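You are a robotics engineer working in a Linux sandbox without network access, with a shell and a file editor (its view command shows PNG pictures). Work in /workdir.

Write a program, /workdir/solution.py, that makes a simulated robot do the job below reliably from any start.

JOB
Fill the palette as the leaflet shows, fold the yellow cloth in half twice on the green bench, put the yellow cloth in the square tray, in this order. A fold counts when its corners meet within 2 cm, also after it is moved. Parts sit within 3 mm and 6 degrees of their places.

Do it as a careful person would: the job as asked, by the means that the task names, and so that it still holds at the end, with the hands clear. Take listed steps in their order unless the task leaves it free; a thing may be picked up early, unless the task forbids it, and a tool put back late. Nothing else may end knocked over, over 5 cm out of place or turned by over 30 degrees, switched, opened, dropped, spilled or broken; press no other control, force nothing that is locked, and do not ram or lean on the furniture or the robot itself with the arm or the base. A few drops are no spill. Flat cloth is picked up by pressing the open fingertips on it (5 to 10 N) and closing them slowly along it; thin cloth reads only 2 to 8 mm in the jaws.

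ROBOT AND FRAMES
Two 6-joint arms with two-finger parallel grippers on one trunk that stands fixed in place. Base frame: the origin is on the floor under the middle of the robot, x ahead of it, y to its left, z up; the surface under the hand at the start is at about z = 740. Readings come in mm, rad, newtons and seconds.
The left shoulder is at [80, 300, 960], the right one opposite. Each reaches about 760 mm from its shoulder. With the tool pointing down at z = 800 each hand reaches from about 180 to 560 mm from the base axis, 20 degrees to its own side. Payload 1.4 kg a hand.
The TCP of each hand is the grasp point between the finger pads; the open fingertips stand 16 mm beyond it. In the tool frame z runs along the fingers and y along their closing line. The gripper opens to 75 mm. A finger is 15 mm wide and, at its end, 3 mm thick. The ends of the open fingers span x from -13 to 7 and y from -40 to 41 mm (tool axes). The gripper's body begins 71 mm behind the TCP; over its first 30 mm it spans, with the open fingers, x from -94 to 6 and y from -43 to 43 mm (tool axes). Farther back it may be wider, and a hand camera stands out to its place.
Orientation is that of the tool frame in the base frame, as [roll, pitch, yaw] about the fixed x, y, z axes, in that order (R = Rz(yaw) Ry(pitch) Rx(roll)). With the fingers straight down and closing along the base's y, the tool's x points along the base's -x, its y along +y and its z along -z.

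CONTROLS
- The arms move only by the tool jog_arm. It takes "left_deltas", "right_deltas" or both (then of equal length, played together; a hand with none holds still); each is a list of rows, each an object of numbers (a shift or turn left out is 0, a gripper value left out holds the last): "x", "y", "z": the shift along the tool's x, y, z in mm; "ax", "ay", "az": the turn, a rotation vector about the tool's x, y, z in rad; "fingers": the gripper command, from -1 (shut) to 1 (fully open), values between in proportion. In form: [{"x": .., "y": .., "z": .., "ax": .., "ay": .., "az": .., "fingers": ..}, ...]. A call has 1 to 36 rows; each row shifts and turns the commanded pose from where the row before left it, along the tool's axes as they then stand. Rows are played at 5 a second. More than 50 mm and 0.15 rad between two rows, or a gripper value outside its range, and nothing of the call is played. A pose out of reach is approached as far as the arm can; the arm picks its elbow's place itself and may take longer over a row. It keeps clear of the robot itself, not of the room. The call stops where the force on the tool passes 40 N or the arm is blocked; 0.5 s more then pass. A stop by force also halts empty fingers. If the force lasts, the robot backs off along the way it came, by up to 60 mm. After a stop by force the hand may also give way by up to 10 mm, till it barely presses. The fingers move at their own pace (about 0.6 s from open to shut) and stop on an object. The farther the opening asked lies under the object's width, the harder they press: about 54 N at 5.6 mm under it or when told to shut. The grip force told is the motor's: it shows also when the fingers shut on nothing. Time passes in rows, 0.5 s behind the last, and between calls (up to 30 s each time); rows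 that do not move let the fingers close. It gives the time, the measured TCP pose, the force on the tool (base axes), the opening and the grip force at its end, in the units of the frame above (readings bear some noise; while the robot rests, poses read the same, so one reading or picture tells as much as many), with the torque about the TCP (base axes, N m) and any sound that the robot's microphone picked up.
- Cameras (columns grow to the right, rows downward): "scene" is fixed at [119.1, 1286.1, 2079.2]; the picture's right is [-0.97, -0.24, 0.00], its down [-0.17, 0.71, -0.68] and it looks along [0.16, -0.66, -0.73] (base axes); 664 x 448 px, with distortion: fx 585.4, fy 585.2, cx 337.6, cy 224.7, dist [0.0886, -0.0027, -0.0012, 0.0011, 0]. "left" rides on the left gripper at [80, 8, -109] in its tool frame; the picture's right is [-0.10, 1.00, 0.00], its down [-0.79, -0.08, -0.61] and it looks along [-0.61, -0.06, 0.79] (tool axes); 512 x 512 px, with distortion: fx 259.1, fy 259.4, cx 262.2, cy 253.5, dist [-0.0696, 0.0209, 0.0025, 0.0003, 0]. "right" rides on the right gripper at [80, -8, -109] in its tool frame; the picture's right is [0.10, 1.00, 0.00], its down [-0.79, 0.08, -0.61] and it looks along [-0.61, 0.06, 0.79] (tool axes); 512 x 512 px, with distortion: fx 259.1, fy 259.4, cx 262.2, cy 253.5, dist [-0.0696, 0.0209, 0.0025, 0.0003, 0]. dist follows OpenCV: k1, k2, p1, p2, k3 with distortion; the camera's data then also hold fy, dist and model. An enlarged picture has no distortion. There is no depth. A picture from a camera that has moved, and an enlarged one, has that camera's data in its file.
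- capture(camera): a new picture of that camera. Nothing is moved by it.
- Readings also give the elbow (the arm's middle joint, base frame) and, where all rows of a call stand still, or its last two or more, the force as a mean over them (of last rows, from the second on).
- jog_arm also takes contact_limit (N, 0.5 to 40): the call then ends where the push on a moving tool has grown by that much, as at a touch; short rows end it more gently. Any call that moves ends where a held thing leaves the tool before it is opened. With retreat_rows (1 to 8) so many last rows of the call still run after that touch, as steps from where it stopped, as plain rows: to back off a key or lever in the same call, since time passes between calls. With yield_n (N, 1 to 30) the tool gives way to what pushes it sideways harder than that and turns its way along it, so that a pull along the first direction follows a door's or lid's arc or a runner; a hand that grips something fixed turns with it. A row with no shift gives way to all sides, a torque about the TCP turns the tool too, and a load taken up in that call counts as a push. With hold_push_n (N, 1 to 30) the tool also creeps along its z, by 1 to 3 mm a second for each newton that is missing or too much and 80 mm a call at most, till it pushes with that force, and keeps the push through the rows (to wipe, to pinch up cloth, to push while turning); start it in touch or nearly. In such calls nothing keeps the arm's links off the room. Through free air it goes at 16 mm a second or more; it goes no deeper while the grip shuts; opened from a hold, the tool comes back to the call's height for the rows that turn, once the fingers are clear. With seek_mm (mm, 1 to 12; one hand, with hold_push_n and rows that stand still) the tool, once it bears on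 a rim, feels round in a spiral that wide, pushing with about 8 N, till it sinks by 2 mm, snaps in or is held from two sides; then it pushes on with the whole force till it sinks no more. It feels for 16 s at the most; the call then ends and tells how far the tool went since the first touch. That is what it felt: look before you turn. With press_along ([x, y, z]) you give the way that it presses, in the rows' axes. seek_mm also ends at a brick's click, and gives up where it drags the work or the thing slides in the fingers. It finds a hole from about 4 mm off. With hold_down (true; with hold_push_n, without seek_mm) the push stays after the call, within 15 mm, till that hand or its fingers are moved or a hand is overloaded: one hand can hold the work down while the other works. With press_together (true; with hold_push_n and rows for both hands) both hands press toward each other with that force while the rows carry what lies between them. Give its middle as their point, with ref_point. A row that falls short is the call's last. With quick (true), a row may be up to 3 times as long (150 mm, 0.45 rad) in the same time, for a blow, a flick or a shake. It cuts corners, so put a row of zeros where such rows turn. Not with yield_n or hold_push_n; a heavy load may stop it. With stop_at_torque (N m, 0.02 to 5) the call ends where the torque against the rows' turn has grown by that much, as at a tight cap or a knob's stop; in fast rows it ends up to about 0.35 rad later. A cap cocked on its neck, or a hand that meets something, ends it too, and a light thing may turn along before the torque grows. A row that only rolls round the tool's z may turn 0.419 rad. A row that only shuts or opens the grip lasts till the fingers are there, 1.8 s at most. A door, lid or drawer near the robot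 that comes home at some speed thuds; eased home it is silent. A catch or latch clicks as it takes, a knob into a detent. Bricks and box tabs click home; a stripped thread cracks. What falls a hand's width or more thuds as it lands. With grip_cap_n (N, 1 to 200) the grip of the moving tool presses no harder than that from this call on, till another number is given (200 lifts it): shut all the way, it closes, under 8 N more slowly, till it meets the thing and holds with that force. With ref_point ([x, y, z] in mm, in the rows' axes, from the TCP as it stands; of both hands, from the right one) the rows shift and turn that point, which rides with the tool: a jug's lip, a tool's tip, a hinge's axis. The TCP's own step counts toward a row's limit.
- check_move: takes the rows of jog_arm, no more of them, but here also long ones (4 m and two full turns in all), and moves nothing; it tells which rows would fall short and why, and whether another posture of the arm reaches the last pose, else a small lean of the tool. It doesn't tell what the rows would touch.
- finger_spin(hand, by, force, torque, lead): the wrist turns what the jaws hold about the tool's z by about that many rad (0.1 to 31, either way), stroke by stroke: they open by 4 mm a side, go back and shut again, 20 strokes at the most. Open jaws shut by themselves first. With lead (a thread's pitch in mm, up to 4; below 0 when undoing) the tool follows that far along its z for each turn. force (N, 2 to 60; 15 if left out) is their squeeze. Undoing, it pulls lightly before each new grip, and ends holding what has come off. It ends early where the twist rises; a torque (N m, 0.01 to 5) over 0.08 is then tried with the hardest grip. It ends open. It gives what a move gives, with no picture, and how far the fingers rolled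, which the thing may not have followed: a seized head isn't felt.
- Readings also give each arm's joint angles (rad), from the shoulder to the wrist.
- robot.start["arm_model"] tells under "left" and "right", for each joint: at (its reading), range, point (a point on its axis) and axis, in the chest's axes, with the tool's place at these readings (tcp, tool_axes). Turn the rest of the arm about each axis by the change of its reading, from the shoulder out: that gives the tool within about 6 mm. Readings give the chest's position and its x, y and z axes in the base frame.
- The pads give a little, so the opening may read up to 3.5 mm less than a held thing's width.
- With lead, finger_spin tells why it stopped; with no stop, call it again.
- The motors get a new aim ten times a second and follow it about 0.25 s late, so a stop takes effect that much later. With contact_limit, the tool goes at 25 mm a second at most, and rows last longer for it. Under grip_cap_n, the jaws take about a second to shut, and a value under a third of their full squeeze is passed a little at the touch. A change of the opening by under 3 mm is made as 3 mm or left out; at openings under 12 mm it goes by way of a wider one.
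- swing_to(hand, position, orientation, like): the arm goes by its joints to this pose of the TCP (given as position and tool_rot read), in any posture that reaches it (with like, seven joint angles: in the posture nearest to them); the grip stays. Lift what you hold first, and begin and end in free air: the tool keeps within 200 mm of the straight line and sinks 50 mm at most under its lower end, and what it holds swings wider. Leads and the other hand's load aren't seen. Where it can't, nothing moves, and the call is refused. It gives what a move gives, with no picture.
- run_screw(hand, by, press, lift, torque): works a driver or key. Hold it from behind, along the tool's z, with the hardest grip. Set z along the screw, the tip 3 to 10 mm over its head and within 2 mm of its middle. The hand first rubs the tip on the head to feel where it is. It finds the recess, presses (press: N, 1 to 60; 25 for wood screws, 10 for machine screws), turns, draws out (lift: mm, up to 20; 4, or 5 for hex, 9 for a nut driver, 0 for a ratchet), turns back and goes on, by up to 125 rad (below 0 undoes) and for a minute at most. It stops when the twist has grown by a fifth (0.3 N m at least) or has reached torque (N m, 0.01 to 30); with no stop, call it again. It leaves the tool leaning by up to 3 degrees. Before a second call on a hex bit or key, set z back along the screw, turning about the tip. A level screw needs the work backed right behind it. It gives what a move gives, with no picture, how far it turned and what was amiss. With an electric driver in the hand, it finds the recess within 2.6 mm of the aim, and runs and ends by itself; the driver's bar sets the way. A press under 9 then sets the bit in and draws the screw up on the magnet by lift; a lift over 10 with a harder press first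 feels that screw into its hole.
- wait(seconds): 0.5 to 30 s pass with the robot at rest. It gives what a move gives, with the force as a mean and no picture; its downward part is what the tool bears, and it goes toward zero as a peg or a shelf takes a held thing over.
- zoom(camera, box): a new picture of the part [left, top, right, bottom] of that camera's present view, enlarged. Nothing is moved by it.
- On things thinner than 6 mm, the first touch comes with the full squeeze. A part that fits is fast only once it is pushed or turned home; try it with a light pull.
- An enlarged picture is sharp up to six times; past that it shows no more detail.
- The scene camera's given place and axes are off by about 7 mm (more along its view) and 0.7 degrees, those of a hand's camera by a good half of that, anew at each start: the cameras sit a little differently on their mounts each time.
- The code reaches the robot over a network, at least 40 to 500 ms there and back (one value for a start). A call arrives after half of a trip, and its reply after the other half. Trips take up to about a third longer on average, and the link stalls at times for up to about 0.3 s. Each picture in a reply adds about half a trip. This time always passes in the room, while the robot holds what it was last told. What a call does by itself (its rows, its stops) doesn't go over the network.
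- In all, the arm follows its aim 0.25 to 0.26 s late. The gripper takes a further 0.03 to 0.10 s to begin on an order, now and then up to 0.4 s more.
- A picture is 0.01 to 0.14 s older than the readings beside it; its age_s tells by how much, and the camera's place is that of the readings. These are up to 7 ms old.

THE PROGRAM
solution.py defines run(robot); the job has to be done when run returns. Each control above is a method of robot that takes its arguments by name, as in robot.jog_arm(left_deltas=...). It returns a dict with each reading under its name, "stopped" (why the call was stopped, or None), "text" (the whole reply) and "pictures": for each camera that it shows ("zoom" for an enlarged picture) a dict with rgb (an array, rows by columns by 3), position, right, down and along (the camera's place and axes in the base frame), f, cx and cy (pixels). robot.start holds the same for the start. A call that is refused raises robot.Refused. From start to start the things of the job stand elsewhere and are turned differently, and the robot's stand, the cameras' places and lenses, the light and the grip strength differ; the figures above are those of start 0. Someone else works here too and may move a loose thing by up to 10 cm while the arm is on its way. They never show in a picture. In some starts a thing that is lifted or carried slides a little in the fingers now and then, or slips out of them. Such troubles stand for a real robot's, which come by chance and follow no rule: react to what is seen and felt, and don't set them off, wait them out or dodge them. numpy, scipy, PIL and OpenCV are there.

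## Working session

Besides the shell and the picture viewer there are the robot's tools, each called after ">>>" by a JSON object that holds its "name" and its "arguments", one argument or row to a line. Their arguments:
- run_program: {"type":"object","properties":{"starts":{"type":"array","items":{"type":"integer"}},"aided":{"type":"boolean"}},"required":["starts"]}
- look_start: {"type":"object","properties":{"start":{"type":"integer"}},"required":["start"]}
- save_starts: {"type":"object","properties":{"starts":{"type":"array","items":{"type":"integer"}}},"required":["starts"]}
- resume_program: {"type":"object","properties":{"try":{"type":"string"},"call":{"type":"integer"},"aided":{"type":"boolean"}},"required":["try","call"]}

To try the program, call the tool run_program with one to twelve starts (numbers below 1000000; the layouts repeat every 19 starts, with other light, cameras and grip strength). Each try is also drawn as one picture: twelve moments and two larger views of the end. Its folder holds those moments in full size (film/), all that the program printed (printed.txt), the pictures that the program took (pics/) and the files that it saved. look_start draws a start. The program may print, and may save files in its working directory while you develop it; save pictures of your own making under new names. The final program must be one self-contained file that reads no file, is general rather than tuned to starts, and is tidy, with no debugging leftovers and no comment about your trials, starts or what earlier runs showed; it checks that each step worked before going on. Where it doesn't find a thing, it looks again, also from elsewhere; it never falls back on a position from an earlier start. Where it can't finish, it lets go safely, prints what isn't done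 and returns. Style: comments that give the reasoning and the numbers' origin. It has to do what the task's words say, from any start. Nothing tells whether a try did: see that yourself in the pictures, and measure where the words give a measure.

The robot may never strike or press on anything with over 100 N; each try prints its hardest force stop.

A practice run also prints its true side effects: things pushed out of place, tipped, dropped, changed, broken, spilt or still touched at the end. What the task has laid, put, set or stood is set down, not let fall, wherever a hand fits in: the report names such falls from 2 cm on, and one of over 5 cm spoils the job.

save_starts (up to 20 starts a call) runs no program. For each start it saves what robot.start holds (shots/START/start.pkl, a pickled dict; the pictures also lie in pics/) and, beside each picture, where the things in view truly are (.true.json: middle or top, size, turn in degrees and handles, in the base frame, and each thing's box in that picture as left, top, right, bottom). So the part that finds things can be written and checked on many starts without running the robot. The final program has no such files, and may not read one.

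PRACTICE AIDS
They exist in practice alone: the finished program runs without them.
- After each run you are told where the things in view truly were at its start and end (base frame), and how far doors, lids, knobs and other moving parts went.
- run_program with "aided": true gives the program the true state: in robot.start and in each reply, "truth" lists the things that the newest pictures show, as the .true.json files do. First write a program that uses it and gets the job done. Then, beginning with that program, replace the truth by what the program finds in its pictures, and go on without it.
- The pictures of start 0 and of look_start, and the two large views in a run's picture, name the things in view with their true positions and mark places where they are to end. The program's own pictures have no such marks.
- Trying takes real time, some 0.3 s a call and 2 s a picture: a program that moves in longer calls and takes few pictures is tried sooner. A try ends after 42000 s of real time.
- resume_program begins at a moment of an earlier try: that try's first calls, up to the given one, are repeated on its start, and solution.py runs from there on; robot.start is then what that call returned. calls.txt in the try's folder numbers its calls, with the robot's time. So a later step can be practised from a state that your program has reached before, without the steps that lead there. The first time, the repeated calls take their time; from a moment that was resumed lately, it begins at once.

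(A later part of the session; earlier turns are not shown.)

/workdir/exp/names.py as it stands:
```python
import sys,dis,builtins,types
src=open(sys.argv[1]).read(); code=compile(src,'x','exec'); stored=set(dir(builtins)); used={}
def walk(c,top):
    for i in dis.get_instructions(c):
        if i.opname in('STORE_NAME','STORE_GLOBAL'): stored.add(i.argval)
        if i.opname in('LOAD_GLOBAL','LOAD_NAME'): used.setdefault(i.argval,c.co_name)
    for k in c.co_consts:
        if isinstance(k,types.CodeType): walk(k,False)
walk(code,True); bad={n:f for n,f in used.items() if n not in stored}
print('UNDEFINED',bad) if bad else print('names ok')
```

```bash
cd /workdir; sed -n 420,560p src/70_fold.py; cat src/35_bench.py
```

```text
            if seen is None:
                raise Disturbed("the cloth isn't where it was")
            note('  rim', arm.name, rim, seen - rim, 'log', len(LOG) - 1); before = own()  #dev
            rim = rim + way * ((seen - rim) @ way)
            T = self.ploughing(arm, rim + sag, way, opening)
            pinch(rig, arm, T, opening, PRESS + 2, level(yaw_of(T) + np.pi / 2), LAYER * layers)
            note('  PLOUGH', opening, 'slid', tips_of(arm.pose) - tips_of(T), 'w', arm.width, 'lean', round(np.arccos(-T[2, 2]), 2), round(yaw_of(T), 2), (own() - before).astype(int).tolist())  #dev
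            pressed = tips_of(arm.pose)
            rig.play({arm: [above(arm, pressed[2] + 16, pitched(arm.pose, way, -0.1 * (arm is rig.right)))]}, step=10)
            if arm.width > least:
                return pressed
            self.let_go([arm])
            opening += 4
        raise Disturbed("the jaws don't catch the cloth")

    def sight_rim(self, corner, way):
        """The places in the air of the near right corner, and of the rim 30 and 55 mm beyond it, from two pictures."""
        rig, arm, far, views = self.rig, self.rig.right, np.cross(way, UP), []
        for back, up in ((20, 75), (75, 52)):  # turned alike, the hand errs alike in both
            rig.move(arm, self.sideways(arm, corner + far * 50 - way * back + UP * up, way, -0.7, 0.25))
            views.append(rig.look(arm, corner + far * 25 + UP * 10, 190))

        def meet(point, *search):
            for _ in range(2):
                lasts = [outermost(view, point, *search) for view in views]
                if any(last is None for last in lasts):
                    raise Disturbed("the cloth isn't where it was")
                point = crossing(list(zip(views, lasts)))[0]
            return views[0].on_plane(views[0].project(point), max(point[2], CLOTH_TOP))

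        corner = meet(corner + (far + way + UP) * 10, -unit(way + far), 60)
        return [corner] + [meet(corner + far * along + (way + UP) * 5, -way, 45, 3) for along in (30, 55)]

    def scoop(self, corner, way):
        """The right hand slides a finger under the raised rim and along it, and takes both layers by their faces.

        Gives the fingertips' distance from the corner along the rim.
        """
        rig, arm, bite = self.rig, self.rig.right, 12
        corner, site, entry = self.sight_rim(corner, way)
        C = own()[IDX]; note('   corner', corner, 'true', C[3], C[2], 'site', site, 'entry', entry, 'left', tips_of(rig.left.pose), 'log', len(LOG) - 2)  #dev

        def shovel(rim, inside, z, opening=40):
            """The pose with the lower fingertip at a height, and so far inside a point of the rim."""
            T = self.sideways(arm, at_height(rim + way * inside, z + 15), way, -0.7, 0.25)
            return shifted(T, T[:3, 1] * (opening / 2 + 1.5) - UP * 15)

        rig.move(arm, shovel(entry, -14, BENCH + 16), step=15)
        rig.settle({arm: shovel(entry, -14, BENCH + 16)}, 1.5, 2)
        # Where the rim is high, the finger goes on under it and comes up; its face rises by 1.2 mm a mm.
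        rig.play({arm: [shovel(entry, -14, BENCH), shovel(entry, bite, BENCH), shovel(site, bite, BENCH)]}, step=7)
        report('  slid'); note('   tips', tips_of(arm.pose) - tips_of(shovel(site, bite, BENCH))); rig.look(arm, site, 130)  #dev
        for opening in (40, 24, 12, 0):
            rig.play({arm: [shovel(site, bite, max(BENCH + 6, site[2] - 1.2 * bite), opening)]}, step=5, opening=opening)
        rig.fingers([arm], 0, 2)
        report('  gripped w %.1f' % arm.width); note('   held', DEV_HELD(arm), 'tips', tips_of(arm.pose)); rig.look(arm, site, 130)  #dev
        if arm.width < 1.2:
            raise Disturbed("the jaws don't catch the cloth")
        return norm(site - corner)

    def fold_again(self):
        """Turns the right half of the doubled cloth over onto the left half, like a page.

        A pinch at the corners would take the top layer only. So the left hand lifts the fold's end,
        where the layers are one, and the right hand gets under both.
        """
        rig, frame = self.rig, self.cloth.frame()
        left, right = rig.arms
        way = unit(frame[2] + frame[3] - frame[0] - frame[1])
        far = np.cross(way, UP)
        rig.move_both({right: [above(right), self.sideways(right, frame[0] - way * 130 + far * 40 + UP * 110, way, -0.7)],
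                       left: [above(left), self.sideways(left, frame[1] + way * 110 + UP * 110, way)]}, opening=40)
        rig.move(left, self.sideways(left, frame[1] - far * 22 + UP * 90, way))
        pressed = self.plough(left, frame[1] - far * DEV_FROM, way, 34, DEV_STEP, 1.2)
        # Pitched to the left, this hand makes room for the other one.
        lifted = [self.sideways(left, pressed + (way * 12 - far * 6 + UP * 52) * share, way, pitch, 0.2) for share, pitch in ((0.5, 0.3), (0.8, 0.9), (1, 0.9))]
        rig.move(left, *lifted, step=15)
        rig.settle({left: lifted[-1]}, 4, 1)
        report('  lift')  #dev
        aside = self.scoop(frame[0], way)
        starts = {arm: at_height(tips_of(arm.pose), BENCH) for arm in rig.arms}
        apart = norm(tips_of(left.pose) - tips_of(right.pose)) - 4
        # Where each hand's fingertips have to end, from the lower corners, and how it is pitched and leant at start and end.
        ends = {right: far * aside - way * DEV_FLAP2, left: far * (aside + apart) - way * 24 + UP * 4}
        turns = {right: np.array([(-0.7, 0.2), (-0.1, 0.3)]), left: np.array([(0.9, 0.15), (0.9, 0.05)])}
        lower = frame[3]
        note('   aside', round(aside), 'apart', round(apart), 'lower', lower)  #dev

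        def over(short, up):
            share = 1 - short / (SIDE - 40)
            return {arm: self.sideways(arm, start + share * (lower + ends[arm] - start) + UP * up, way,
                                       *turns[arm][0] + min(1, 1.25 * share) * (turns[arm][1] - turns[arm][0])) for arm, start in starts.items()}

        def go(*stations, step=22):
            rig.move_both({arm: [over(*station)[arm] for station in stations] for arm in rig.arms}, step=step)
            if min(left.width, right.width) < 1:
                raise Disturbed("the cloth slipped out of a hand")

        go((245, 66), step=15)
        report('  up'); note('   held', DEV_HELD(right)); rig.look(right, tips_of(right.pose) - far * 20, 200)  #dev
        # The fold rolls only one way, so the page stays slack till the lower corners have been seen.
        go((195, 100), (135, 115), (90, 106), (58, 85))
        seen = outermost(rig.look(right, lower, 200), lower + UP * 4, unit(way - far), 50)
        report('  close'); note('   held', DEV_HELD(right), 'seen', seen); DEV_SCENE(rig, lower)  #dev
        lower = lower if seen is None else at_height(seen, BENCH)
        go((32, 58), (12, 34), (0, 16), step=12)
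        rig.settle(over(0, 16), 2.5, 1)
        report('  over'); note('   tips', [tips_of(arm.pose) for arm in rig.arms], 'held', DEV_HELD(right)); rig.look(right, lower, 160); DEV_SCENE(rig, lower)  #dev
        # The left hand draws back along its fingers, which unrolls the loop that it held.
        rig.fingers([left], 24, 2)
        rig.move(left, shifted(left.pose, UP * 10 - left.pose[:3, 2] * 45), shifted(left.pose, UP * 70 + way * 85), step=14)
        report('  left off')  #dev
        self.stroke_down([right], way)
        rig.move_both({arm: [above(arm, BENCH + 100, shifted(arm.pose, way * arm.side * 30))] for arm in rig.arms}, step=25)
        return lower

    def put_in_tray(self):
        """Takes the folded cloth by its last fold, where no corner is, and draws it over the tray's wall."""
        rig, arm, frame = self.rig, self.rig.right, self.cloth.frame()
        way, across = unit(frame[2] + frame[3] - frame[0] - frame[1]), self.tray[:3, 1]
        rig.move_both({rig.left: [above(rig.left), parked(rig.left)], arm: [above(arm), self.sideways(arm, (frame[0] + frame[1]) / 2 + UP * 110, way)]})
        self.plough(arm, (frame[0] + frame[1]) / 2, way, 46, 4, 5.6)
        start = at_height(tips_of(arm.pose), BENCH)
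        rig.move(arm, self.sideways(arm, start - way * 10 + UP * 35, way), step=15)
        report('  lifted'); scene_at(rig, start, 380)  #dev
        stations = [(TRAY_HALF + 40, 50), (TRAY_HALF - 20, 55), (-35, 45), (-58, 15)]
        rig.move(arm, *[self.sideways(arm, self.tray[:3, 3] + across * along + UP * up, across) for along, up in stations[:2]], step=22)
        report('  wall')  #dev
        rig.move(arm, *[self.sideways(arm, self.tray[:3, 3] + across * along + UP * up, across) for along, up in stations[2:]], step=16)
        report('  laid'); note('   tips', tips_of(arm.pose), 'tray', self.tray[:3, 3], TRUTH['square tray']['centre'], 'w', arm.width)  #dev
        self.let_go([arm], 26)


# ------------------------------------------------------------------ the bench

# Under white light the bench has a hue of 85 to 110 degrees and a saturation near 0.18; board
# and tray have 30 to 35 and 0.4 to 0.55, the cloth 37 to 50 (60 in a glare) and 0.6 or more.
TIPS = np.array([1.0, 0.0, 16.0])  # the middle of the fingertips' ends, in tool axes


def hue_and_saturation(colour):
    hsv = cv2.cvtColor(np.asarray(colour, np.float32).reshape(-1, 1, 3), cv2.COLOR_RGB2HSV).reshape(np.shape(colour))
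    return hsv[..., 0], hsv[..., 1]


def materials(view):
    """Masks of the bench's green, of wood and of the cloth's yellow."""
    hue, saturation = hue_and_saturation(blur(view.colour, 0.7))
    clear = view.clear_of_hand()
    green = (hue > 62) & (hue < 135) & (saturation > 0.085) & (saturation < 0.32)
    yellow = (hue < 64) & (saturation > np.interp(hue, [33, 38, 50], [1.0, 0.55, 0.38]))
    wood = (hue > 27) & (hue < 42) & (saturation > 0.25) & (saturation < 0.66) & ~yellow
    return green & clear, wood & clear, yellow & clear


def depth_inside(mask, cell):
    """How far (mm) each cell of a mask lies from its edge."""
    return cv2.distanceTransform(mask.astype(np.uint8), cv2.DIST_L2, cv2.DIST_MASK_PRECISE) * cell


def largest_part(mask):
    labels, count = ndimage.label(mask)
    return labels == np.bincount(labels.ravel(), minlength=2)[1:].argmax() + 1


def on_tips(point, R):
    """The TCP pose that puts the fingertips at a point."""
    return pose(point - R @ TIPS, R)


def tips_of(T):
    return apply(T, TIPS)


class Bench:
    """Maps of the bench, from pictures that both hands take from high above it."""

    grid = Grid((100, -600), (860, 760), 3.0)

    def __init__(self, views, palette):
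        self.views, grid = views, self.grid
        votes = np.zeros((5,) + grid.shape)
        for view in views:
            green, wood, yellow = materials(view)
            # At half a pan's height, a cell is free air if bench or board shows behind it.
            for index, (mask, height) in enumerate([(green, 0), (wood, 9), (yellow, 5), (green | wood, 14), (view.clear_of_hand(), 14)]):
                votes[index] += view.from_above(mask, grid, BENCH + height)
        green, self.wood, yellow, free = votes[:4] > 0.5 * np.maximum(votes[4], 1)
        self.bare = ndimage.binary_opening(votes[0] > 0.5, iterations=2)
        self.cloth = largest_part(ndimage.binary_opening(yellow, iterations=2))
        self.to_cloth = depth_inside(~self.cloth, grid.cell)
        points = grid.points(PALETTE_TOP)
        local = apply(inverse(palette), points)
        self.palette = within(local[..., 0], local[..., 1], np.add(PALETTE_HALF, 4))
        x, y = points[..., 0], points[..., 1]
        self.near = np.percentile(np.where(green, x, np.inf).min(1)[green.any(1)], 30)
        self.right_end = np.percentile(np.where(green, y, np.inf).min(0)[green.any(0)], 30)
        # All else that stands there is either large, as the leaflet and the shelves are, or may be a pan.
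        standing = ~free & ~self.palette & (self.to_cloth > 6)
        solid = depth_inside(depth_inside(~standing, grid.cell) < 7, grid.cell) > 40
        self.large = depth_inside(~solid, grid.cell) < 36
        self.small = standing & ~self.large & (x > self.near)
        self.far = ndimage.minimum_filter1d(np.where(self.large & (x > 450), x, x.max()).min(1), 11)

    def has_room(self, points):
        """Whether points are clear of what stands at the back; the leaflet leans back by 0.73 mm a mm."""
        far = np.interp(points[:, 1], self.grid.low[1] + np.arange(len(self.far)) * self.grid.cell, self.far)
        return np.all(points[:, 0] < far + 0.6 * (points[:, 2] - BENCH))

    def allows(self, arm, T, floor=BENCH + 30, margin=0.05, opening=JAW):
        """Whether the arm reaches T, with the hand's body above `floor` and all of the hand in free room."""
        body = apply(T, hand_points(opening)[4:])
        return body[:, 2].min() > floor and hand_is_clear(arm, T, BENCH - 25, margin, opening) and self.has_room(body)


def survey(rig, palette):
    """Looks over the whole bench with both hands, near to far, and parks them."""
    views = []
    rig.move_both({arm: [above(arm)] for arm in rig.arms}, opening=JAW)
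    for x, z, lean in ((250, 1020, 0.0), (380, 1000, 0.15), (460, 1020, 0.42)):
        rig.move_both({arm: [pose([x, y, z], hand_down(0, lean))] for arm, y in zip(rig.arms, (330, -180))})
        views += [rig.look(arm) for arm in rig.arms]
    rig.move(rig.right, parked(rig.right))
    return Bench(views, palette)


def above(arm, height=BENCH + 130, T=None):
    """A pose, or the present one, raised till the fingertips are at a height; far out it also draws back."""
    low = arm.goal if T is None else T
    T = shifted(low, UP * max(0, height - tips_of(low)[2]))
    while arm.slack(T) < 0.02 and norm(T[:2, 3] - arm.base[:2]) > 300:
        T = shifted(T, -5 * level(heading(T[:3, 3] - arm.base)))
    return T if arm.slack(T) >= 0 else arm.within_reach(low)


def draw_back(rig):
    """Raises both hands, and takes those that are near the middle out toward their own sides."""
    rig.move_both({arm: [above(arm, BENCH + 100)] for arm in rig.arms})
    rig.move_both({arm: [above(arm, BENCH + 130, shifted(arm.goal, [0, arm.side * max(0, 200 - arm.side * arm.goal[1, 3]), 0]))] for arm in rig.arms})


def hover(rig, bench, arm, point, distance, turn=0.0):
    """Brings a hand's camera to look at a point from as steeply above as it gets; tells whether it could."""
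    outward = heading(point - arm.base)
    for lean in np.arange(0, 0.9, 0.08):
        for yaw in (turn, turn + 0.9, turn - 0.9, 1.7, -1.7):
            T = camera_on(arm, hand_down(outward + yaw, lean, outward), point, distance, (0, -0.55))
            if tips_of(T)[2] > BENCH + 70 and bench.allows(arm, T, BENCH + 90, 0.08):
                rig.move(arm, above(arm, min(tips_of(T)[2], BENCH + 100)), T)
                return True
    return False


def leaning(arm, tips, yaw, margin=0.08):
    """The fingertips at a point, the hand turned to `yaw` and leant outward no more than the reach needs."""
    for lean in np.arange(0, 1.5, 0.05):
        T = on_tips(tips, hand_down(yaw, lean, heading(tips - arm.base)))
        if arm.slack(T) > margin:
            return T
    raise Disturbed("a point is out of reach")


def yaw_of(T):
    return heading(np.cross(T[:3, 1], UP))


def stances(bench, arm, tips, across):
    """The poses with the fingertips on a point and the jaws closing along a heading, each with its cost."""
    for yaw in (across - np.pi / 2, across + np.pi / 2):
        for lean in np.arange(-0.49, 0.71, 0.07):
            T = on_tips(tips, hand_down(yaw, lean))
            if bench.allows(arm, T, BENCH + 25, 0.07) and arm.slack(shifted(T, UP * 35)) > 0.02:
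                yield abs(lean) + 0.2 * abs(arm.joints(T)[5]), T


def stance(bench, arm, tips, across):
    return min(stances(bench, arm, tips, across), key=lambda each: each[0], default=(0, None))[1]


def eased(arm, T):
    """A stance, leant about its closing line till the arm has room to press and to lift there."""
    for lean in sorted(np.arange(-6, 7) * 0.05, key=abs):
        leant = on_tips(tips_of(T), T[:3, :3] @ rot_y(lean))
        if min(arm.slack(shifted(leant, UP * up)) for up in (-5, 25)) > 0.04:
            return leant
    raise Disturbed("a point is out of reach")


def pitched(T, way, angle):
    """A pose turned about its fingertips, so that the hand leans toward a level direction."""
    return on_tips(tips_of(T), rot(np.cross(UP, way) * angle) @ T[:3, :3])


def tilt_for(step, opening):
    """The tilt at which one fingertip stands `step` mm lower than the other; by 0.17 rad the cloth is caught."""
    return min(np.arctan2(step, opening + 3), 0.17)


def pinch(rig, arm, T, opening, force, way=None, step=0.0):
    """Presses the open fingertips on cloth from close above, and shuts them slowly along it.

    A level hand takes only the top layer. To take all layers at a rim that is `step` mm thick, the
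    outer finger is kept that much lower, on the bench, and ploughs `way` toward the inner one.
    """
    way = level(heading(T[:3, 1])) if way is None else way
    T = pitched(T, -way, tilt_for(step, opening))
    rig.move(arm, shifted(T, UP * 10), step=20, opening=opening)
    rig.settle({arm: shifted(T, UP * 10)}, 1.5, 3)
    rig.play({arm: [shifted(T, -UP * 2)]}, step=6)
    down, forward, axis = np.array([-UP, way * (step > 0), np.cross(way, UP)]) @ T[:3, :3]

    def press(widths, turns):
        rows = [row(forward * go / 2, axis * turn, width) for width, turn, go in zip(widths, turns, -np.diff(widths, prepend=widths[0]))]
        return rig.send({arm: rows}, hold_push_n=force, press_along=down.tolist(), ref_point=TIPS.tolist())

    press([opening] * 7, [0] * 7)  # the soft joints take two seconds to build up the push, and tilt the hand as they do
    for _ in range(3):
        widths = [opening, *np.linspace(opening, 0, int(opening / 4) + 1), 0]  # the jaws mangle steps under 3 mm
        tilt = np.arcsin(arm.pose[2, 1] * np.sign(arm.pose[:3, 1] @ way))
        stopped = press(widths, np.diff([tilt] + [tilt_for(step, width) for width in widths]))
        # The robot takes a ridge that shifts in the jaws for a thing that it has lost, and stops.
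        if "left the tool" not in (stopped or ""):
            break
        opening = arm.width
    arm.opening, arm.aim = 0, arm.read


def draw_cloth_aside(rig, bench, height):
    """Takes the cloth where it is widest, and draws it to a bare place away from the pans."""
    grid, points = bench.grid, bench.grid.points(BENCH)
    middle = points[np.unravel_index(depth_inside(bench.cloth, grid.cell).argmax(), grid.shape)]
    taken = depth_inside(bench.bare | (bench.to_cloth < 12), grid.cell) < 12
    # A hidden pan most likely lies under the cloth's side that is toward the palette.
    cost = 2.0 * taken + (bench.to_cloth < 35) * np.clip(0.3 + (points[..., 1] - middle[1]) / 100, 0, 1.5)
    moves = []
    for by in (length * level(angle) for length in (70, 100, 130) for angle in np.arange(0, 2 * np.pi, 0.25)):
        for arm in rig.arms:
            if norm((middle + by - arm.base)[:2]) < 540 and 270 < (middle + by)[0] < 510:
                moves.append((grid.sample(cost, points[bench.cloth] + by).mean() + norm(middle - arm.base) / 5000, arm, by))
    _, arm, by = min(moves, key=lambda move: move[0], default=(0, None, None))
    T = arm and stance(bench, arm, middle, heading(cv2.PCACompute(points[bench.cloth], None)[1][0]) + np.pi / 2)
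    if T is None:
        raise Disturbed("the hand can't get at the cloth")
    note('aside', arm.name, middle, by)  #dev
    rig.move(rig.other(arm), above(rig.other(arm)), parked(rig.other(arm)))
    rig.move(arm, above(arm), above(arm, BENCH + 90, T), opening=55)
    pinch(rig, arm, T, 55, 5.0)
    rig.play({arm: [leaning(arm, middle + share * by + UP * z, yaw_of(T)) for share, z in ((0, height), (1, height), (1, 12))]}, step=25)
    rig.fingers([arm], 55)
    rig.move(arm, above(arm), parked(arm))
```

```bash
cd /workdir; cat src/10_base.py
```

```text
import cv2
import numpy as np
from scipy import ndimage
from scipy.optimize import least_squares
from scipy.spatial.transform import Rotation

# Lengths are in mm and angles in rad. A pose is a 4 x 4 matrix in the base frame.
DEG = np.pi / 180
UP = np.array([0.0, 0.0, 1.0])
BENCH = 740.0  # height of the bench top; the calibration takes it as its datum


class GiveUp(Exception):
    """A step can't be done."""


class Disturbed(Exception):
    """A move didn't run as planned; the step has to look again and start over."""


# ------------------------------------------------------------------ geometry

def rot_x(a):
    c, s = np.cos(a), np.sin(a)
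    return np.array([[1, 0, 0], [0, c, -s], [0, s, c]])


def rot_y(a):
    c, s = np.cos(a), np.sin(a)
    return np.array([[c, 0, s], [0, 1, 0], [-s, 0, c]])


def rot_z(a):
    c, s = np.cos(a), np.sin(a)
    return np.array([[c, -s, 0], [s, c, 0], [0, 0, 1]])


def rot(vector):
    return cv2.Rodrigues(np.array(vector, float))[0]


def rot_vector(R):
    return Rotation.from_matrix(R).as_rotvec()


def pose(p=(0, 0, 0), R=np.eye(3)):
    T = np.eye(4)
    T[:3, :3], T[:3, 3] = R, p
    return T


def inverse(T):
    return pose(-T[:3, :3].T @ T[:3, 3], T[:3, :3].T)


def apply(T, points):
    return np.asarray(points, float) @ T[:3, :3].T + T[:3, 3]


def shifted(T, by):
    return pose(T[:3, 3] + by, T[:3, :3])


def norm(v):
    return np.linalg.norm(v, axis=-1)


def unit(v):
    v = np.asarray(v, float)
    return v / np.maximum(norm(v), 1e-9)[..., None]


def heading(v):
    return np.arctan2(v[1], v[0])


def level(angle):
    """The level unit vector with that heading."""
    return np.array([np.cos(angle), np.sin(angle), 0.0])


def wrap(angle):
    return (angle + np.pi) % (2 * np.pi) - np.pi


def at_height(xy, z):
    return np.array([xy[0], xy[1], z], float)


def hand_down(yaw, lean=0.0, toward=None):
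    """Fingers down with the camera looking along `yaw`, then leant so that they point `toward` a heading."""
    toward = yaw if toward is None else toward
    return rot_z(toward) @ rot_y(-lean) @ rot_z(yaw - toward) @ rot_y(np.pi)


# ------------------------------------------------------------------ the arms

# Link lengths of robot.start["arm_model"], brought to zero angles. Joints: base yaw, three
# parallel pitches, wrist yaw, roll. The left arm is the mirror image of the right one.
UPPER_ARM, FOREARM, WRIST, SHOULDER_OUT = 264.0, np.array([-60.0, 0, 245.0]), 74.0, 20.0
WRIST_TO_TCP = np.array([44.0, 0, 166.3])
# The joints' ranges. The arm is straight at an elbow angle of 0.24 rad; near that it jitters and may flip.
JOINT_LOW = np.array([-2.5, -1.53, 0.45, -1.53, -1.53, -2.05])
JOINT_HIGH = np.array([2.5, 2.05, 3.05, 1.53, 1.53, 2.05])
ROW_MM, ROW_RAD, CALL_ROWS = 45.0, 0.135, 36  # just inside the limits of jog_arm
ROW_JOINT = 0.16  # what a joint follows in one row without falling behind
JAW = 75.0
# What the calibration expects of an arm (see Arm.set_errors), and the spread about it.
USUAL_ERRORS = np.r_[np.zeros(6), np.array([0.3, 0.1, 0.9]) * DEG, np.zeros(9)]
ERROR_SPREAD = np.r_[np.array([0.7, 0.6, 0.6, 2.0, 2.0, 3.0, 0.3, 0.3, 0.3]) * DEG,
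                     np.full(3, 4.0), np.full(3, 0.4 * DEG), np.full(3, 4.0)]


def hand_points(opening):
    """Outermost points of a hand (tool axes): four of the fingertips, then finger roots, camera and wrist motors."""
    tip, root = opening / 2 + 2.5, max(43, opening / 2 + 30)
    return np.array([[x, side * y, z] for x, y, z in
                     [(6, tip, 16), (-4, tip, 16), (10, root, -68), (-94, root, -68), (98, 22, -95), (98, 22, -130),
                      (-95, 45, -170), (5, 45, -170), (-95, 45, -280), (5, 45, -280)] for side in (-1, 1)], float)


class Arm:
    """Kinematics of one arm, and the map between the poses that are read and the true ones."""

    def __init__(self, name, start):
        self.name = name
        self.side = 1 if name == "left" else -1
        self.base = np.array([60.0, 300.0 * self.side, 960.0])
        self.update(start)
        self.aim = self.read                # the commanded pose, in the terms of the readings
        self.opening = self.width           # the commanded opening
        self.given_mount = inverse(self.read) @ camera_pose(start["pictures"][name])
        self.white_balance = np.ones(3, np.float32)
        self.set_errors(USUAL_ERRORS)
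        self.lens = View(start["pictures"][name], self)

    def update(self, reply):
        turn = Rotation.from_euler("xyz", reply[self.name + "_tool_rot"]).as_matrix()
        self.read = pose(reply[self.name + "_position"], turn)
        self.width = reply[self.name + "_gripper_width"]
        self.force = np.array(reply[self.name + "_ft_force"])

    def set_errors(self, errors):
        """Six joint zero errors, three sags, the camera's shift and turn, and the TCP's error amid its work space."""
        self.errors = errors
        middle = self.joints(pose(self.base + [330, 0, -160], hand_down(0)))
        self.offset = errors[15:18] + (self.forward(middle) - self.forward(middle + self.bend(middle)))[:3, 3]
        self.mount = pose(self.given_mount[:3, 3] + errors[9:12], rot(errors[12:15]) @ self.given_mount[:3, :3])

    def bend(self, q):
        """How far the links stand from their motors: a zero error, and a sag that grows with the lever."""
        upper, fore, hand = np.sin(q[1]), np.sin(q[1] + q[2] - 0.24), np.sin(q[1] + q[2] + q[3])
        levers = [0, upper + 0.6 * fore + 0.2 * hand - 0.8, fore + 0.3 * hand - 0.9, hand, 0, 0]
        return self.errors[:6] + np.r_[0, self.errors[6:9], 0, 0] * levers

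    def forward(self, q):
        pitch = np.cumsum(q[1:4])
        wrist = (rot_y(pitch[0]) @ UP * UPPER_ARM + rot_y(pitch[1]) @ FOREARM
                 + rot_y(pitch[2]) @ UP * WRIST + [SHOULDER_OUT, 0, 0])
        R = rot_z(q[0]) @ rot_y(pitch[2]) @ rot_x(q[4]) @ rot_z(q[5])
        return pose(self.base + rot_z(q[0]) @ wrist + R @ WRIST_TO_TCP, R)

    def joints(self, T):
        """The elbow-up joint angles of a pose; too far away, they are those of the straight arm."""
        wrist = T[:3, 3] - T[:3, :3] @ WRIST_TO_TCP - self.base
        yaw = heading(wrist)
        M = rot_z(-yaw) @ T[:3, :3]
        pitch = np.arctan2(M[0, 2], M[2, 2]) % (2 * np.pi)
        out = norm(wrist[:2]) - SHOULDER_OUT - WRIST * np.sin(pitch)
        up = wrist[2] - WRIST * np.cos(pitch)
        fore = norm(FOREARM)
        bow = np.arccos(np.clip((out ** 2 + up ** 2 - UPPER_ARM ** 2 - fore ** 2) / (2 * UPPER_ARM * fore), -1, 1))
        shoulder = np.arctan2(out, up) - np.arctan2(fore * np.sin(bow), UPPER_ARM + fore * np.cos(bow))
        elbow = bow + np.arctan2(-FOREARM[0], FOREARM[2])
        return np.array([yaw, shoulder, elbow, pitch - shoulder - elbow,
                         -np.arcsin(np.clip(M[1, 2], -1, 1)), np.arctan2(M[1, 0], M[1, 1])])

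    def true_of(self, read):
        q = self.joints(read)
        return shifted(self.forward(q + self.bend(q)), self.offset)

    def motors_for(self, T):
        q = self.joints(shifted(T, -self.offset))
        return q - self.bend(q - self.bend(q))

    def read_of(self, T):
        return self.forward(self.motors_for(T))

    def slack(self, T):
        """How far (rad) the nearest joint is from its end at a true pose; below 0 it is out of reach."""
        q = self.joints(shifted(T, -self.offset))
        both = np.array([q, q - self.bend(q)])  # the links have their stops, the motors their ranges
        # Near the straight arm, the elbow turns about three times as fast as the other joints.
        return min((both - JOINT_LOW).min(), (JOINT_HIGH - both).min(), (q[2] - JOINT_LOW[2]) / 3)

    def within_reach(self, T):
        """A waypoint in free air, or the nearest that the joints allow."""
        if self.slack(T) > 0.02:
            return T
        q = np.clip(self.joints(shifted(T, -self.offset)), JOINT_LOW + 0.12, JOINT_HIGH - 0.12)
        return shifted(self.forward(q), self.offset)

    @property
    def pose(self):
        return self.true_of(self.read)

    @property
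    def goal(self):
        """The true pose that the present command stands for."""
        return self.true_of(self.aim)

    def between(self, start, q_end, share):
        """A straight line for the TCP, with the turn of a move by joints, which never winds the wrist up."""
        q_start = self.joints(start)
        by_joints = self.forward(q_start + share * (q_end - q_start))
        straight = pose((1 - share) * start[:3, 3] + share * self.forward(q_end)[:3, 3], by_joints[:3, :3])
        for part in np.linspace(1, 0, 11):
            T = shifted(by_joints, part * (straight[:3, 3] - by_joints[:3, 3]))
            q = self.joints(T)
            if np.all(q > JOINT_LOW) and np.all(q < JOINT_HIGH):
                break
        return T


class Rig:
    """The robot: moves in true poses, and pictures with true camera poses."""

    def __init__(self, robot):
        self.robot = robot
        self.left, self.right = Arm("left", robot.start), Arm("right", robot.start)
        self.arms = (self.left, self.right)
        self.moved = False

    def other(self, arm):
        return self.right if arm is self.left else self.left

    def take(self, reply):
        for arm in self.arms:
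            arm.update(reply)
        return reply

    def wait(self, seconds=0.5):
        self.take(self.robot.wait(seconds=seconds))

    def rest(self):
        """Waits till the hands stand still. Once they were seen to swing, one calm reading may be chance."""
        needed = int(self.moved)
        for _ in range(12):
            if needed == 0:
                break
            before = [arm.read for arm in self.arms]
            self.wait()
            gone = max(norm(arm.read[:3, 3] - T[:3, 3]) for arm, T in zip(self.arms, before))
            needed = needed - 1 if gone < 0.5 else 1 + (gone > 1.5)
        self.moved = False

    def send(self, rows, **options):
        """Plays rows ({arm: list}); gives why they were stopped, or None."""
        self.moved = True
        for first in range(0, len(next(iter(rows.values()))), CALL_ROWS):
            deltas = {arm.name + "_deltas": part[first:first + CALL_ROWS] for arm, part in rows.items()}
            reply = self.take(self.robot.jog_arm(**deltas, **options))
            if reply["stopped"] or "out of reach" in reply["text"]:
                return reply["stopped"] or "the hand fell short"
        return None

    def play(self, paths, step=ROW_MM, opening=None, loaded=False, **options):
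        """Moves the arms together through true poses ({arm: [poses]}), `step` mm a row at most.

        `loaded` tells that the hands are meant to end held back by something.
        """
        aims = {arm: [arm.aim] for arm in paths}
        for ends in zip(*paths.values()):
            if any(arm.slack(T) < 0 for arm, T in zip(paths, ends)):
                raise Disturbed("a pose is out of reach")
            goals = [arm.motors_for(T) for arm, T in zip(paths, ends)]
            count = 1
            while True:
                legs = [[aims[arm][-1]] + [arm.between(aims[arm][-1], q, (i + 1) / count) for i in range(count)]
                        for arm, q in zip(paths, goals)]
                steps = [inverse(a) @ b for leg in legs for a, b in zip(leg, leg[1:])]
                turns = [np.abs(np.diff([arm.joints(T) for T in leg], axis=0)).max() for arm, leg in zip(paths, legs)]
                excess = max(max(norm(d[:3, 3]) / step, norm(rot_vector(d[:3, :3])) / ROW_RAD) for d in steps)
                excess = max(excess, min(max(turns) / ROW_JOINT, 30 / count)) / (3 if options.get("quick") else 1)
                if excess <= 1:
                    break
                count = int(np.ceil(count * excess))
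            for arm, leg in zip(paths, legs):
                aims[arm] += leg[1:]
        rows = {}
        for arm, chain in aims.items():
            if opening is not None:
                arm.opening = opening
            steps = [inverse(a) @ b for a, b in zip(chain, chain[1:])]
            rows[arm] = [row(d[:3, 3], rot_vector(d[:3, :3]), arm.opening) for d in steps]
        stopped = self.send(rows, **options)
        for arm, chain in aims.items():
            # The robot doesn't tell its command, and shifts it at stops and after pressing. In free
            # air the tool rests within 5 mm of it, so the readings draw the belief back.
            miss = inverse(chain[-1]) @ arm.read
            share = 1.0 if stopped else 0.0 if loaded else 1.0 if norm(miss[:3, 3]) > 7 else 0.4
            arm.aim = chain[-1] @ pose(share * miss[:3, 3], rot(share * rot_vector(miss[:3, :3])))
        return stopped

    def move_both(self, paths, **options):
        stopped = self.play(paths, **options)
        if stopped:
            raise Disturbed(stopped)

    def move(self, arm, *path, **options):
        self.move_both({arm: list(path)}, **options)

    def settle(self, goals, within=1.5, tries=4):
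        """Takes out what the joints' friction leaves between the hands and their poses ({arm: pose})."""
        for _ in range(tries):
            off = {arm: [T] for arm, T in goals.items() if norm(T[:3, 3] - arm.pose[:3, 3]) > within}
            if not off:
                return
            for arm in off:
                arm.aim = arm.read
            self.move_both(off)

    def fingers(self, arms, opening, rows=1, **options):
        """Brings the jaws to an opening, evenly over so many rows."""
        steps = {arm: [{"fingers": finger_command(w)} for w in np.linspace(arm.opening, opening, rows + 1)[1:]] for arm in arms}
        for arm in arms:
            arm.opening = opening
        return self.send(steps, **options)

    def look(self, arm, point=None, span=None):
        """A picture of a hand's camera; with a point, enlarged so that it is `span` mm wide there."""
        self.rest()  # a picture is older than the pose that comes with it
        if point is None:
            picture = self.robot.capture(camera=arm.name)["pictures"][arm.name]
        else:
            local = apply(inverse(arm.pose @ arm.mount), point)
            half = np.clip(span / 2 * arm.lens.focal[0] / norm(local), 43, 255)
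            middle = np.clip(arm.lens.pixels(local), half, 512 - half)
            box = [int(v) for v in (*(middle - half), *(middle + half))]
            picture = self.robot.zoom(camera=arm.name, box=box)["pictures"]["zoom"]
        arm.read = camera_pose(picture) @ inverse(arm.given_mount)
        return View(picture, arm)


def finger_command(opening):
    return float(np.clip(2 * opening / JAW - 1, -1, 1))


def row(shift, turn, opening):
    return dict(zip(("x", "y", "z", "ax", "ay", "az", "fingers"), map(float, [*shift, *turn, finger_command(opening)])))


def camera_pose(picture):
    axes = np.column_stack([picture["right"], picture["down"], picture["along"]])
    return pose(picture["position"], Rotation.from_matrix(axes).as_matrix())
```

```bash
cd /workdir; cat exp/dev.py exp/cl.py exp/common.py exp/e27.py; cat mk.sh
```

```text
# ---- dev helpers
import pickle,time,os,traceback
np.set_printoptions(precision=1,suppress=True,linewidth=200)
LOG=[]; TAG=['']; TRUTH={}; LIMIT=[900,3,3000]; TROUBLES=[0]; T0=time.time()
class Spy:
    def __init__(s,robot): s.r=robot; s.start=robot.start; s.Refused=robot.Refused; s.time=robot.start.get('time',0); s.note(robot.start); s.last=robot.start
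    def note(s,r):
        for t in r.get('truth') or []:
            if 'centre' in t: TRUTH[t['name']]=t
        s.time=r.get('time',s.time); s.last=r
        if 'time' in r: s.reading=r
    def __getattr__(s,n):
        f=getattr(s.r,n)
        def g(**k):
            s.calls=s.__dict__.get('calls',0)+1
            if s.time-s.start.get('time',0)>LIMIT[0] or time.time()-T0>LIMIT[2]: raise KeyboardInterrupt('watchdog time')
            if TROUBLES[0]>LIMIT[1]: raise KeyboardInterrupt('watchdog troubles')
            r=f(**k); s.note(r)
            if 'time' in r and 'yellow cloth' in TRUTH: print(s.calls,TAG[0],r['time'],r['left_position'],r['right_position'],r['left_gripper_width'],r['right_gripper_width'],r['left_ft_force'][2],r['right_ft_force'][2],TRUTH['yellow cloth']['own_corners'],file=open('trace.txt','a'))
            odd=[x for x in r if len(x)>22 and 'joint' not in x and 'times' not in x]
            if odd or r.get('stopped'): note('  call',s.calls,n,r.get('stopped'),[(x,r[x]) for x in odd])
            return r
        return g
_look=Rig.look
def look(self,arm,*a):
    v=_look(self,arm,*a)
    LOG.append(dict(cam=arm.name,tag=TAG[0],pic=dict(rgb=v.rgb,f=v.focal[0],fy=v.focal[1],cx=v.centre[0],cy=v.centre[1],dist=v.dist),read=v.read,width=v.width,errors=arm.errors.copy(),given=arm.given_mount,wb=arm.white_balance,
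        truth={k:dict(t) for k,t in TRUTH.items()},time=self.robot.time,call=self.robot.__dict__.get('calls',0),poses={a.name:a.pose for a in self.arms},widths={a.name:a.width for a in self.arms}))
    v.index=len(LOG)-1
    return v
Rig.look=look
class Jpg:
    def __init__(s,a): s.b=cv2.imencode('.jpg',np.ascontiguousarray(a),[cv2.IMWRITE_JPEG_QUALITY,96,cv2.IMWRITE_JPEG_SAMPLING_FACTOR,cv2.IMWRITE_JPEG_SAMPLING_FACTOR_444])[1]
    def __reduce__(s): return cv2.imdecode,(s.b,1)
def save(**k): pickle.dump([dict(l,pic=dict(l['pic'],rgb=Jpg(l['pic']['rgb']))) for l in LOG],open('log.pkl','wb')); pickle.dump(k,open('state.pkl','wb'))
def true_pose(name):
    t=TRUTH[name]; return pose(t['centre'],rot_z(t['yaw']*DEG))
START=int(os.path.basename(os.getcwd()).split('start')[-1].split('_')[0]) if 'start' in os.path.basename(os.getcwd()) else -1
def setup(robot,fresh=False):
    "rig with the calibration cached for this start"
    robot=Spy(robot); f=f'/workdir/cal/{START}.pkl'
    if os.path.exists(f) and not fresh:
        c=pickle.load(open(f,'rb'))
        if 'left' not in robot.start.get('pictures',{}) or 'right' not in robot.start['pictures']:
            robot.start=dict(robot.wait(seconds=.5)); robot.start['pictures']={n:dict(p,rgb=np.zeros((512,512,3),'u1')) for n,p in c['pics'].items()}
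        rig=Rig(robot)
        for a in rig.arms: a.given_mount=c[a.name]['given']; a.set_errors(c[a.name]['errors']); a.white_balance=c[a.name]['wb']
        return rig,c['pal']
    rig=Rig(robot); TAG[0]='cal'; pal=calibrate(rig)
    pics={n:{k:v for k,v in robot.start['pictures'][n].items() if k!='rgb'} for n in ('left','right')}
    c={a.name:dict(given=a.given_mount,errors=a.errors,wb=a.white_balance) for a in rig.arms}|dict(pal=pal,pics=pics)
    pickle.dump(c,open('cal.pkl','wb'))
    try: pickle.dump(c,open(f,'wb'))
    except Exception as e: print('cannot cache',e)
    return rig,pal
def scene(rig,box=None,tag=None):
    p=(rig.robot.capture(camera='scene')['pictures']['scene'] if box is None else rig.robot.zoom(camera='scene',box=box)['pictures']['zoom'])
    LOG.append(dict(cam='scene',tag=tag or TAG[0],pic=p,truth={k:dict(t) for k,t in TRUTH.items()},time=rig.robot.time,call=rig.robot.calls))
def scene_at(rig,p,size=500,tag=None):
    c=rig.robot.start['pictures'].get('scene') or pickle.load(open(f'/workdir/shots/{START}/start.pkl','rb'))['pictures']['scene']
    q=apply(inverse(camera_pose(c)),p); u=q[:2]/q[2]*c['f']+[c['cx'],c['cy']]; h=size/2/q[2]*c['f']
    u=np.clip(u,h,[664-h,448-h]); scene(rig,[int(u[0]-h),int(u[1]-h),int(u[0]+h),int(u[1]+h)],tag)
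def own(): return np.array(TRUTH['yellow cloth']['own_corners'])
def run(robot):
    t0=time.time(); rig=None
    try:
        rig,pal=setup(robot); main(rig,pal)
    except (Exception,KeyboardInterrupt) as e:
        tb=traceback.extract_tb(e.__traceback__); print('EXC',repr(e)[:150],[(f.name,f.lineno) for f in tb][1:])
    finally:
        save(**STATE); print('real',round(time.time()-t0),rig and rig.robot.time)
STATE={}
def note(*a):
    TROUBLES[0]+=str(a[0]).startswith('TROUBLE'); print(*a,file=open('notes.txt','a'))
def pan_errs(pans):
    o=[]
    for p in pans:
        tn=min([k for k in TRUTH if 'paint' in k],key=lambda k:norm(p.middle-TRUTH[k]['centre'])); u=TRUTH[tn]
        o.append(f"{p.hue}/{tn.split()[0]} {p.middle-u['centre']} {np.arccos(p.pose[2,2])/DEG:.0f}/{u['tilt']} {p.shade:.2f}")
    return o
def report(tag):
    C=own(); t=TRUTH['yellow cloth']; D=sorted(norm(C[i]-C[j]) for i in range(4) for j in range(i))
    note(tag,C.astype(int).tolist(),'d',np.round(D).astype(int),t['lies_open'],t['top_z'])
    return D
def DEV_PANS(points):
    return np.any([norm(points[...,:2]-t['centre'][:2])<18 for k,t in TRUTH.items() if 'paint' in k],axis=0)
def see(F,mid):
    F.cloth=c=see_cloth(F.rig,mid); f=c.frame(); report('SEEN')
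    note('  area %.2f'%(c.area/SIDE**2),c.whole,norm(f-np.roll(f,1,0)),'call',F.rig.robot.calls,'log',len(LOG),'t',F.rig.robot.time)
    for k in c.corners: note('    ',k.point[:2],'h %.0f doubt %.1f true %.0f'%(k.height,k.doubt,norm(own()[:,:2]-k.point[:2]).min()))
    return c
import json
RNG=np.random.default_rng(START+1000*int(os.path.basename(os.getcwd())[:3]) if START>=0 else 0)
def DEV_PINCH(layers,corner):
    o,w=[[(-6,42),(8,32),(8,44)],[(-10,46),(8,40)],None,[(-12,62),(8,50)]][layers-1][RNG.integers(3 if layers==1 else 2)]
    return o,w,float(RNG.choice([5,9]))
def DEV_TRIAL(arm,corner,point,inward,**k):
    C=own(); s=np.sign(arm.pose[:3,1]@inward) or 1; H=apply(inverse(arm.pose),C)*[1,s,1]; H=H[np.argsort(norm(H))][:k['layers']]
    k=dict(k,tag=TAG[0],arm=arm.name[0],x=point[0],y=point[1],doubt=corner.doubt,w1=arm.width,log=len(LOG)-1)
    k={a:(round(float(b),1) if not isinstance(b,str) else b) for a,b in k.items()}; k['held']=H.round().astype(int).tolist()
    print(json.dumps(k),file=open('trials.txt','a')); note('  pinch',k['arm'],k['outer'],k['open'],k['force'],'w',k['w0'],k['w1'],k['held'])
class TrueCorner:
    def __init__(s,p,mid): s.point=at_height(p,BENCH); s.inward=unit(at_height(mid-p,0)); s.height=0; s.doubt=0
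def true_flat():
    C=own(); S=norm(C-np.roll(C,1,0)); m=C.mean(0)
    if S.min()<275 or TRUTH['yellow cloth']['lies_open']<0.92 or C[:,2].max()>756: return None
    C=sorted(C,key=lambda c:heading(c-m))
    return [TrueCorner(c,m) for c in C] if abs(heading(C[1]-C[0]))<0.3 else None
def dev_clear(F):
    "carries pans that lie in the cloth's place onto the palette"
    rig=F.rig; a=rig.left; k=0
    for n,t in list(TRUTH.items()):
        if 'paint' not in n or t['centre'][1]>F.place[1]+SIDE/2+32 or F.bench.grid.sample(F.bench.to_cloth,np.array([t['centre']]))[0]<1 or t['centre'][1]>F.palette[1,3]-112 and t['centre'][1]>F.place[1]+SIDE/2+20: continue
        p=np.array(t['centre'],float); T=stance(F.bench,a,at_height(p,max(744,t['foot_top_z'][1]-12)),t['yaw']*DEG)
        if T is None: continue
        rig.move(a,above(a,BENCH+70),above(a,BENCH+70,T),shifted(T,UP*25),opening=42); rig.play({a:[T]},step=15); rig.fingers([a],0)
        rig.play({a:[above(a,BENCH+70),leaning(a,apply(F.palette,[-60+45*(k%3),25-50*(k//3),0])*[1,1,0]+UP*(BENCH+70),0),leaning(a,apply(F.palette,[-60+45*(k%3),25-50*(k//3),0])*[1,1,0]+UP*(BENCH+24),0)]}); rig.fingers([a],45); k+=1
    rig.move(a,above(a)); note('cleared',k)
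def stack(): 
    C=own(); return at_height(C.mean(0),BENCH)
def views(F,arm,p):
    rig=F.rig
    for yaw,lean in ((0.3,0.0),(-1.3,0.35)):
        T=camera_on(arm,hand_down(yaw,lean),p,190,(0,-0.35)); T=above(arm,BENCH+60,T)
        if F.bench.allows(arm,T,BENCH+40,0.04): rig.move(arm,T,opening=JAW); rig.look(arm,p,150)
IDX=[]
_report=report
def report(tag):
    C=own()
    if tag=='  back':
        o=np.argsort(C[:,2]); h,t=sorted(o[:2],key=lambda i:-C[i,1]),sorted(o[2:],key=lambda i:-C[i,1]); IDX[:]=[h[0],t[0],t[1],h[1]]
    if not IDX or TAG[0].startswith('round'): return _report(tag)
    C=C[IDX]; t=TRUTH['yellow cloth']; D=sorted(norm(C[i]-C[j]) for i in range(4) for j in range(i)); I=lambda v:np.round(v).astype(int).tolist()
    if D[-1]>200: note(tag,'L1',I(C[0]),'2-1',I(C[1]-C[0]),'| L4',I(C[3]),'3-4',I(C[2]-C[3]),'d',I([norm(C[1]-C[0]),norm(C[2]-C[3])]),'top',t['top_z'],'log',len(LOG))
    else: note(tag,'L1',I(C[0]),'2',I(C[1]-C[0]),'3',I(C[2]-C[0]),'4',I(C[3]-C[0]),'max',I(D[-1]),'top',t['top_z'],'log',len(LOG))
    return D
def inspect(F,arm,p,outward):
    rig=F.rig
    for lean in (0.32,0.05):
        for turn in (0,0.3,-0.3,0.6,-0.6):
            T=above(arm,BENCH+50,camera_on(arm,hand_down(heading(-outward)+turn,lean),p,190,(0,-0.35)))
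            if F.bench.allows(arm,T,BENCH+40,0.04): rig.move(arm,T,opening=JAW); rig.look(arm,p,170); break
def trouble(e): note('TROUBLE',e,[(f.name,f.lineno) for f in traceback.extract_tb(e.__traceback__)][1:])
ROUND=[0]
def spread_and_fold(F,mid,rounds):
    for _ in range(rounds):
        TAG[0]='round%d'%ROUND[0]; ROUND[0]+=1
        try:
            see(F,mid); mid=F.place; F.holds={}
            if F.spread(): return True
        except Disturbed as e:
            trouble(e); F.put_down(); mid=F.cloth.middle
def DEV_HELD(arm): return apply(inverse(arm.pose),own()[IDX][2:]).round().astype(int).tolist()
def DEV_SCENE(rig,p): scene_at(rig,p+[75,-50,0],280)
ORDER=[7,13,17,3,10,16,4,14,0,6,9,2]; N=ORDER.index(START) if START in ORDER else int(os.environ.get('N',0))
DEV_H=[11,16][N%2]; DEV_FROM=[24,32][N//2%2]; DEV_STEP=[2,3][N%2]; DEV_FLAP2=19
def main(rig,pal):
    LIMIT[:]=[rig.robot.time+900,4,time.time()-T0+4200]; F=Folder(rig,pal); L,R=rig.arms; I=lambda D:np.round(D).astype(int).tolist(); now=lambda:('call',rig.robot.calls,round(time.time()-T0))
    TAG[0]='room'; F.make_room(); mid=F.bench.grid.points(BENCH)[F.bench.cloth].mean(0); dev_clear(F)
    for again in range(2):
        if not spread_and_fold(F,mid,5): print('not flat'); return
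        TAG[0]='check1'; rig.move_both({a:[above(a,BENCH+80)] for a in rig.arms})
        for a in rig.arms: inspect(F,a,F.corners[a],level(np.pi-a.side*np.pi/4))
        mid=at_height([F.hem+80,F.place[1]],BENCH); c=see(F,mid); D=report('FOLD1'); print('rounds',ROUND[0],'fold1',I(D[:2]),*now())
        if D[1]<20 or again and D[1]<45: break
        if again: return
        TAG[0]='round_undo'; F.holds={}; F.unfold(); mid=F.place
    TAG[0]='fold2'; low=F.fold_again(); TAG[0]='stack'; rig.move(R,above(R),parked(R)); inspect(F,L,low,level(0.75*np.pi))
    c=see(F,low+[75,-75,0]); D=report('FOLD2'); print('fold2',I(D[-1]),c.lies_as(SIDE/2,SIDE/2),*now())
    if D[-1]>70: return
    TAG[0]='tray'; F.put_in_tray(); rig.move(R,above(R)); print('tray',I(report('TRAY')[-1]),*now())
    TAG[0]='intray'; hover(rig,F.bench,R,F.tray[:3,3],330); rig.look(R,F.tray[:3,3],300); inspect(F,R,stack(),level(0.75*np.pi))
#!/bin/sh
# dev build: sources + dev helpers + experiment
cd /workdir; cat src/[1-8]*.py exp/dev.py exp/cl.py "$@" > solution.py; python3 exp/names.py solution.py
```

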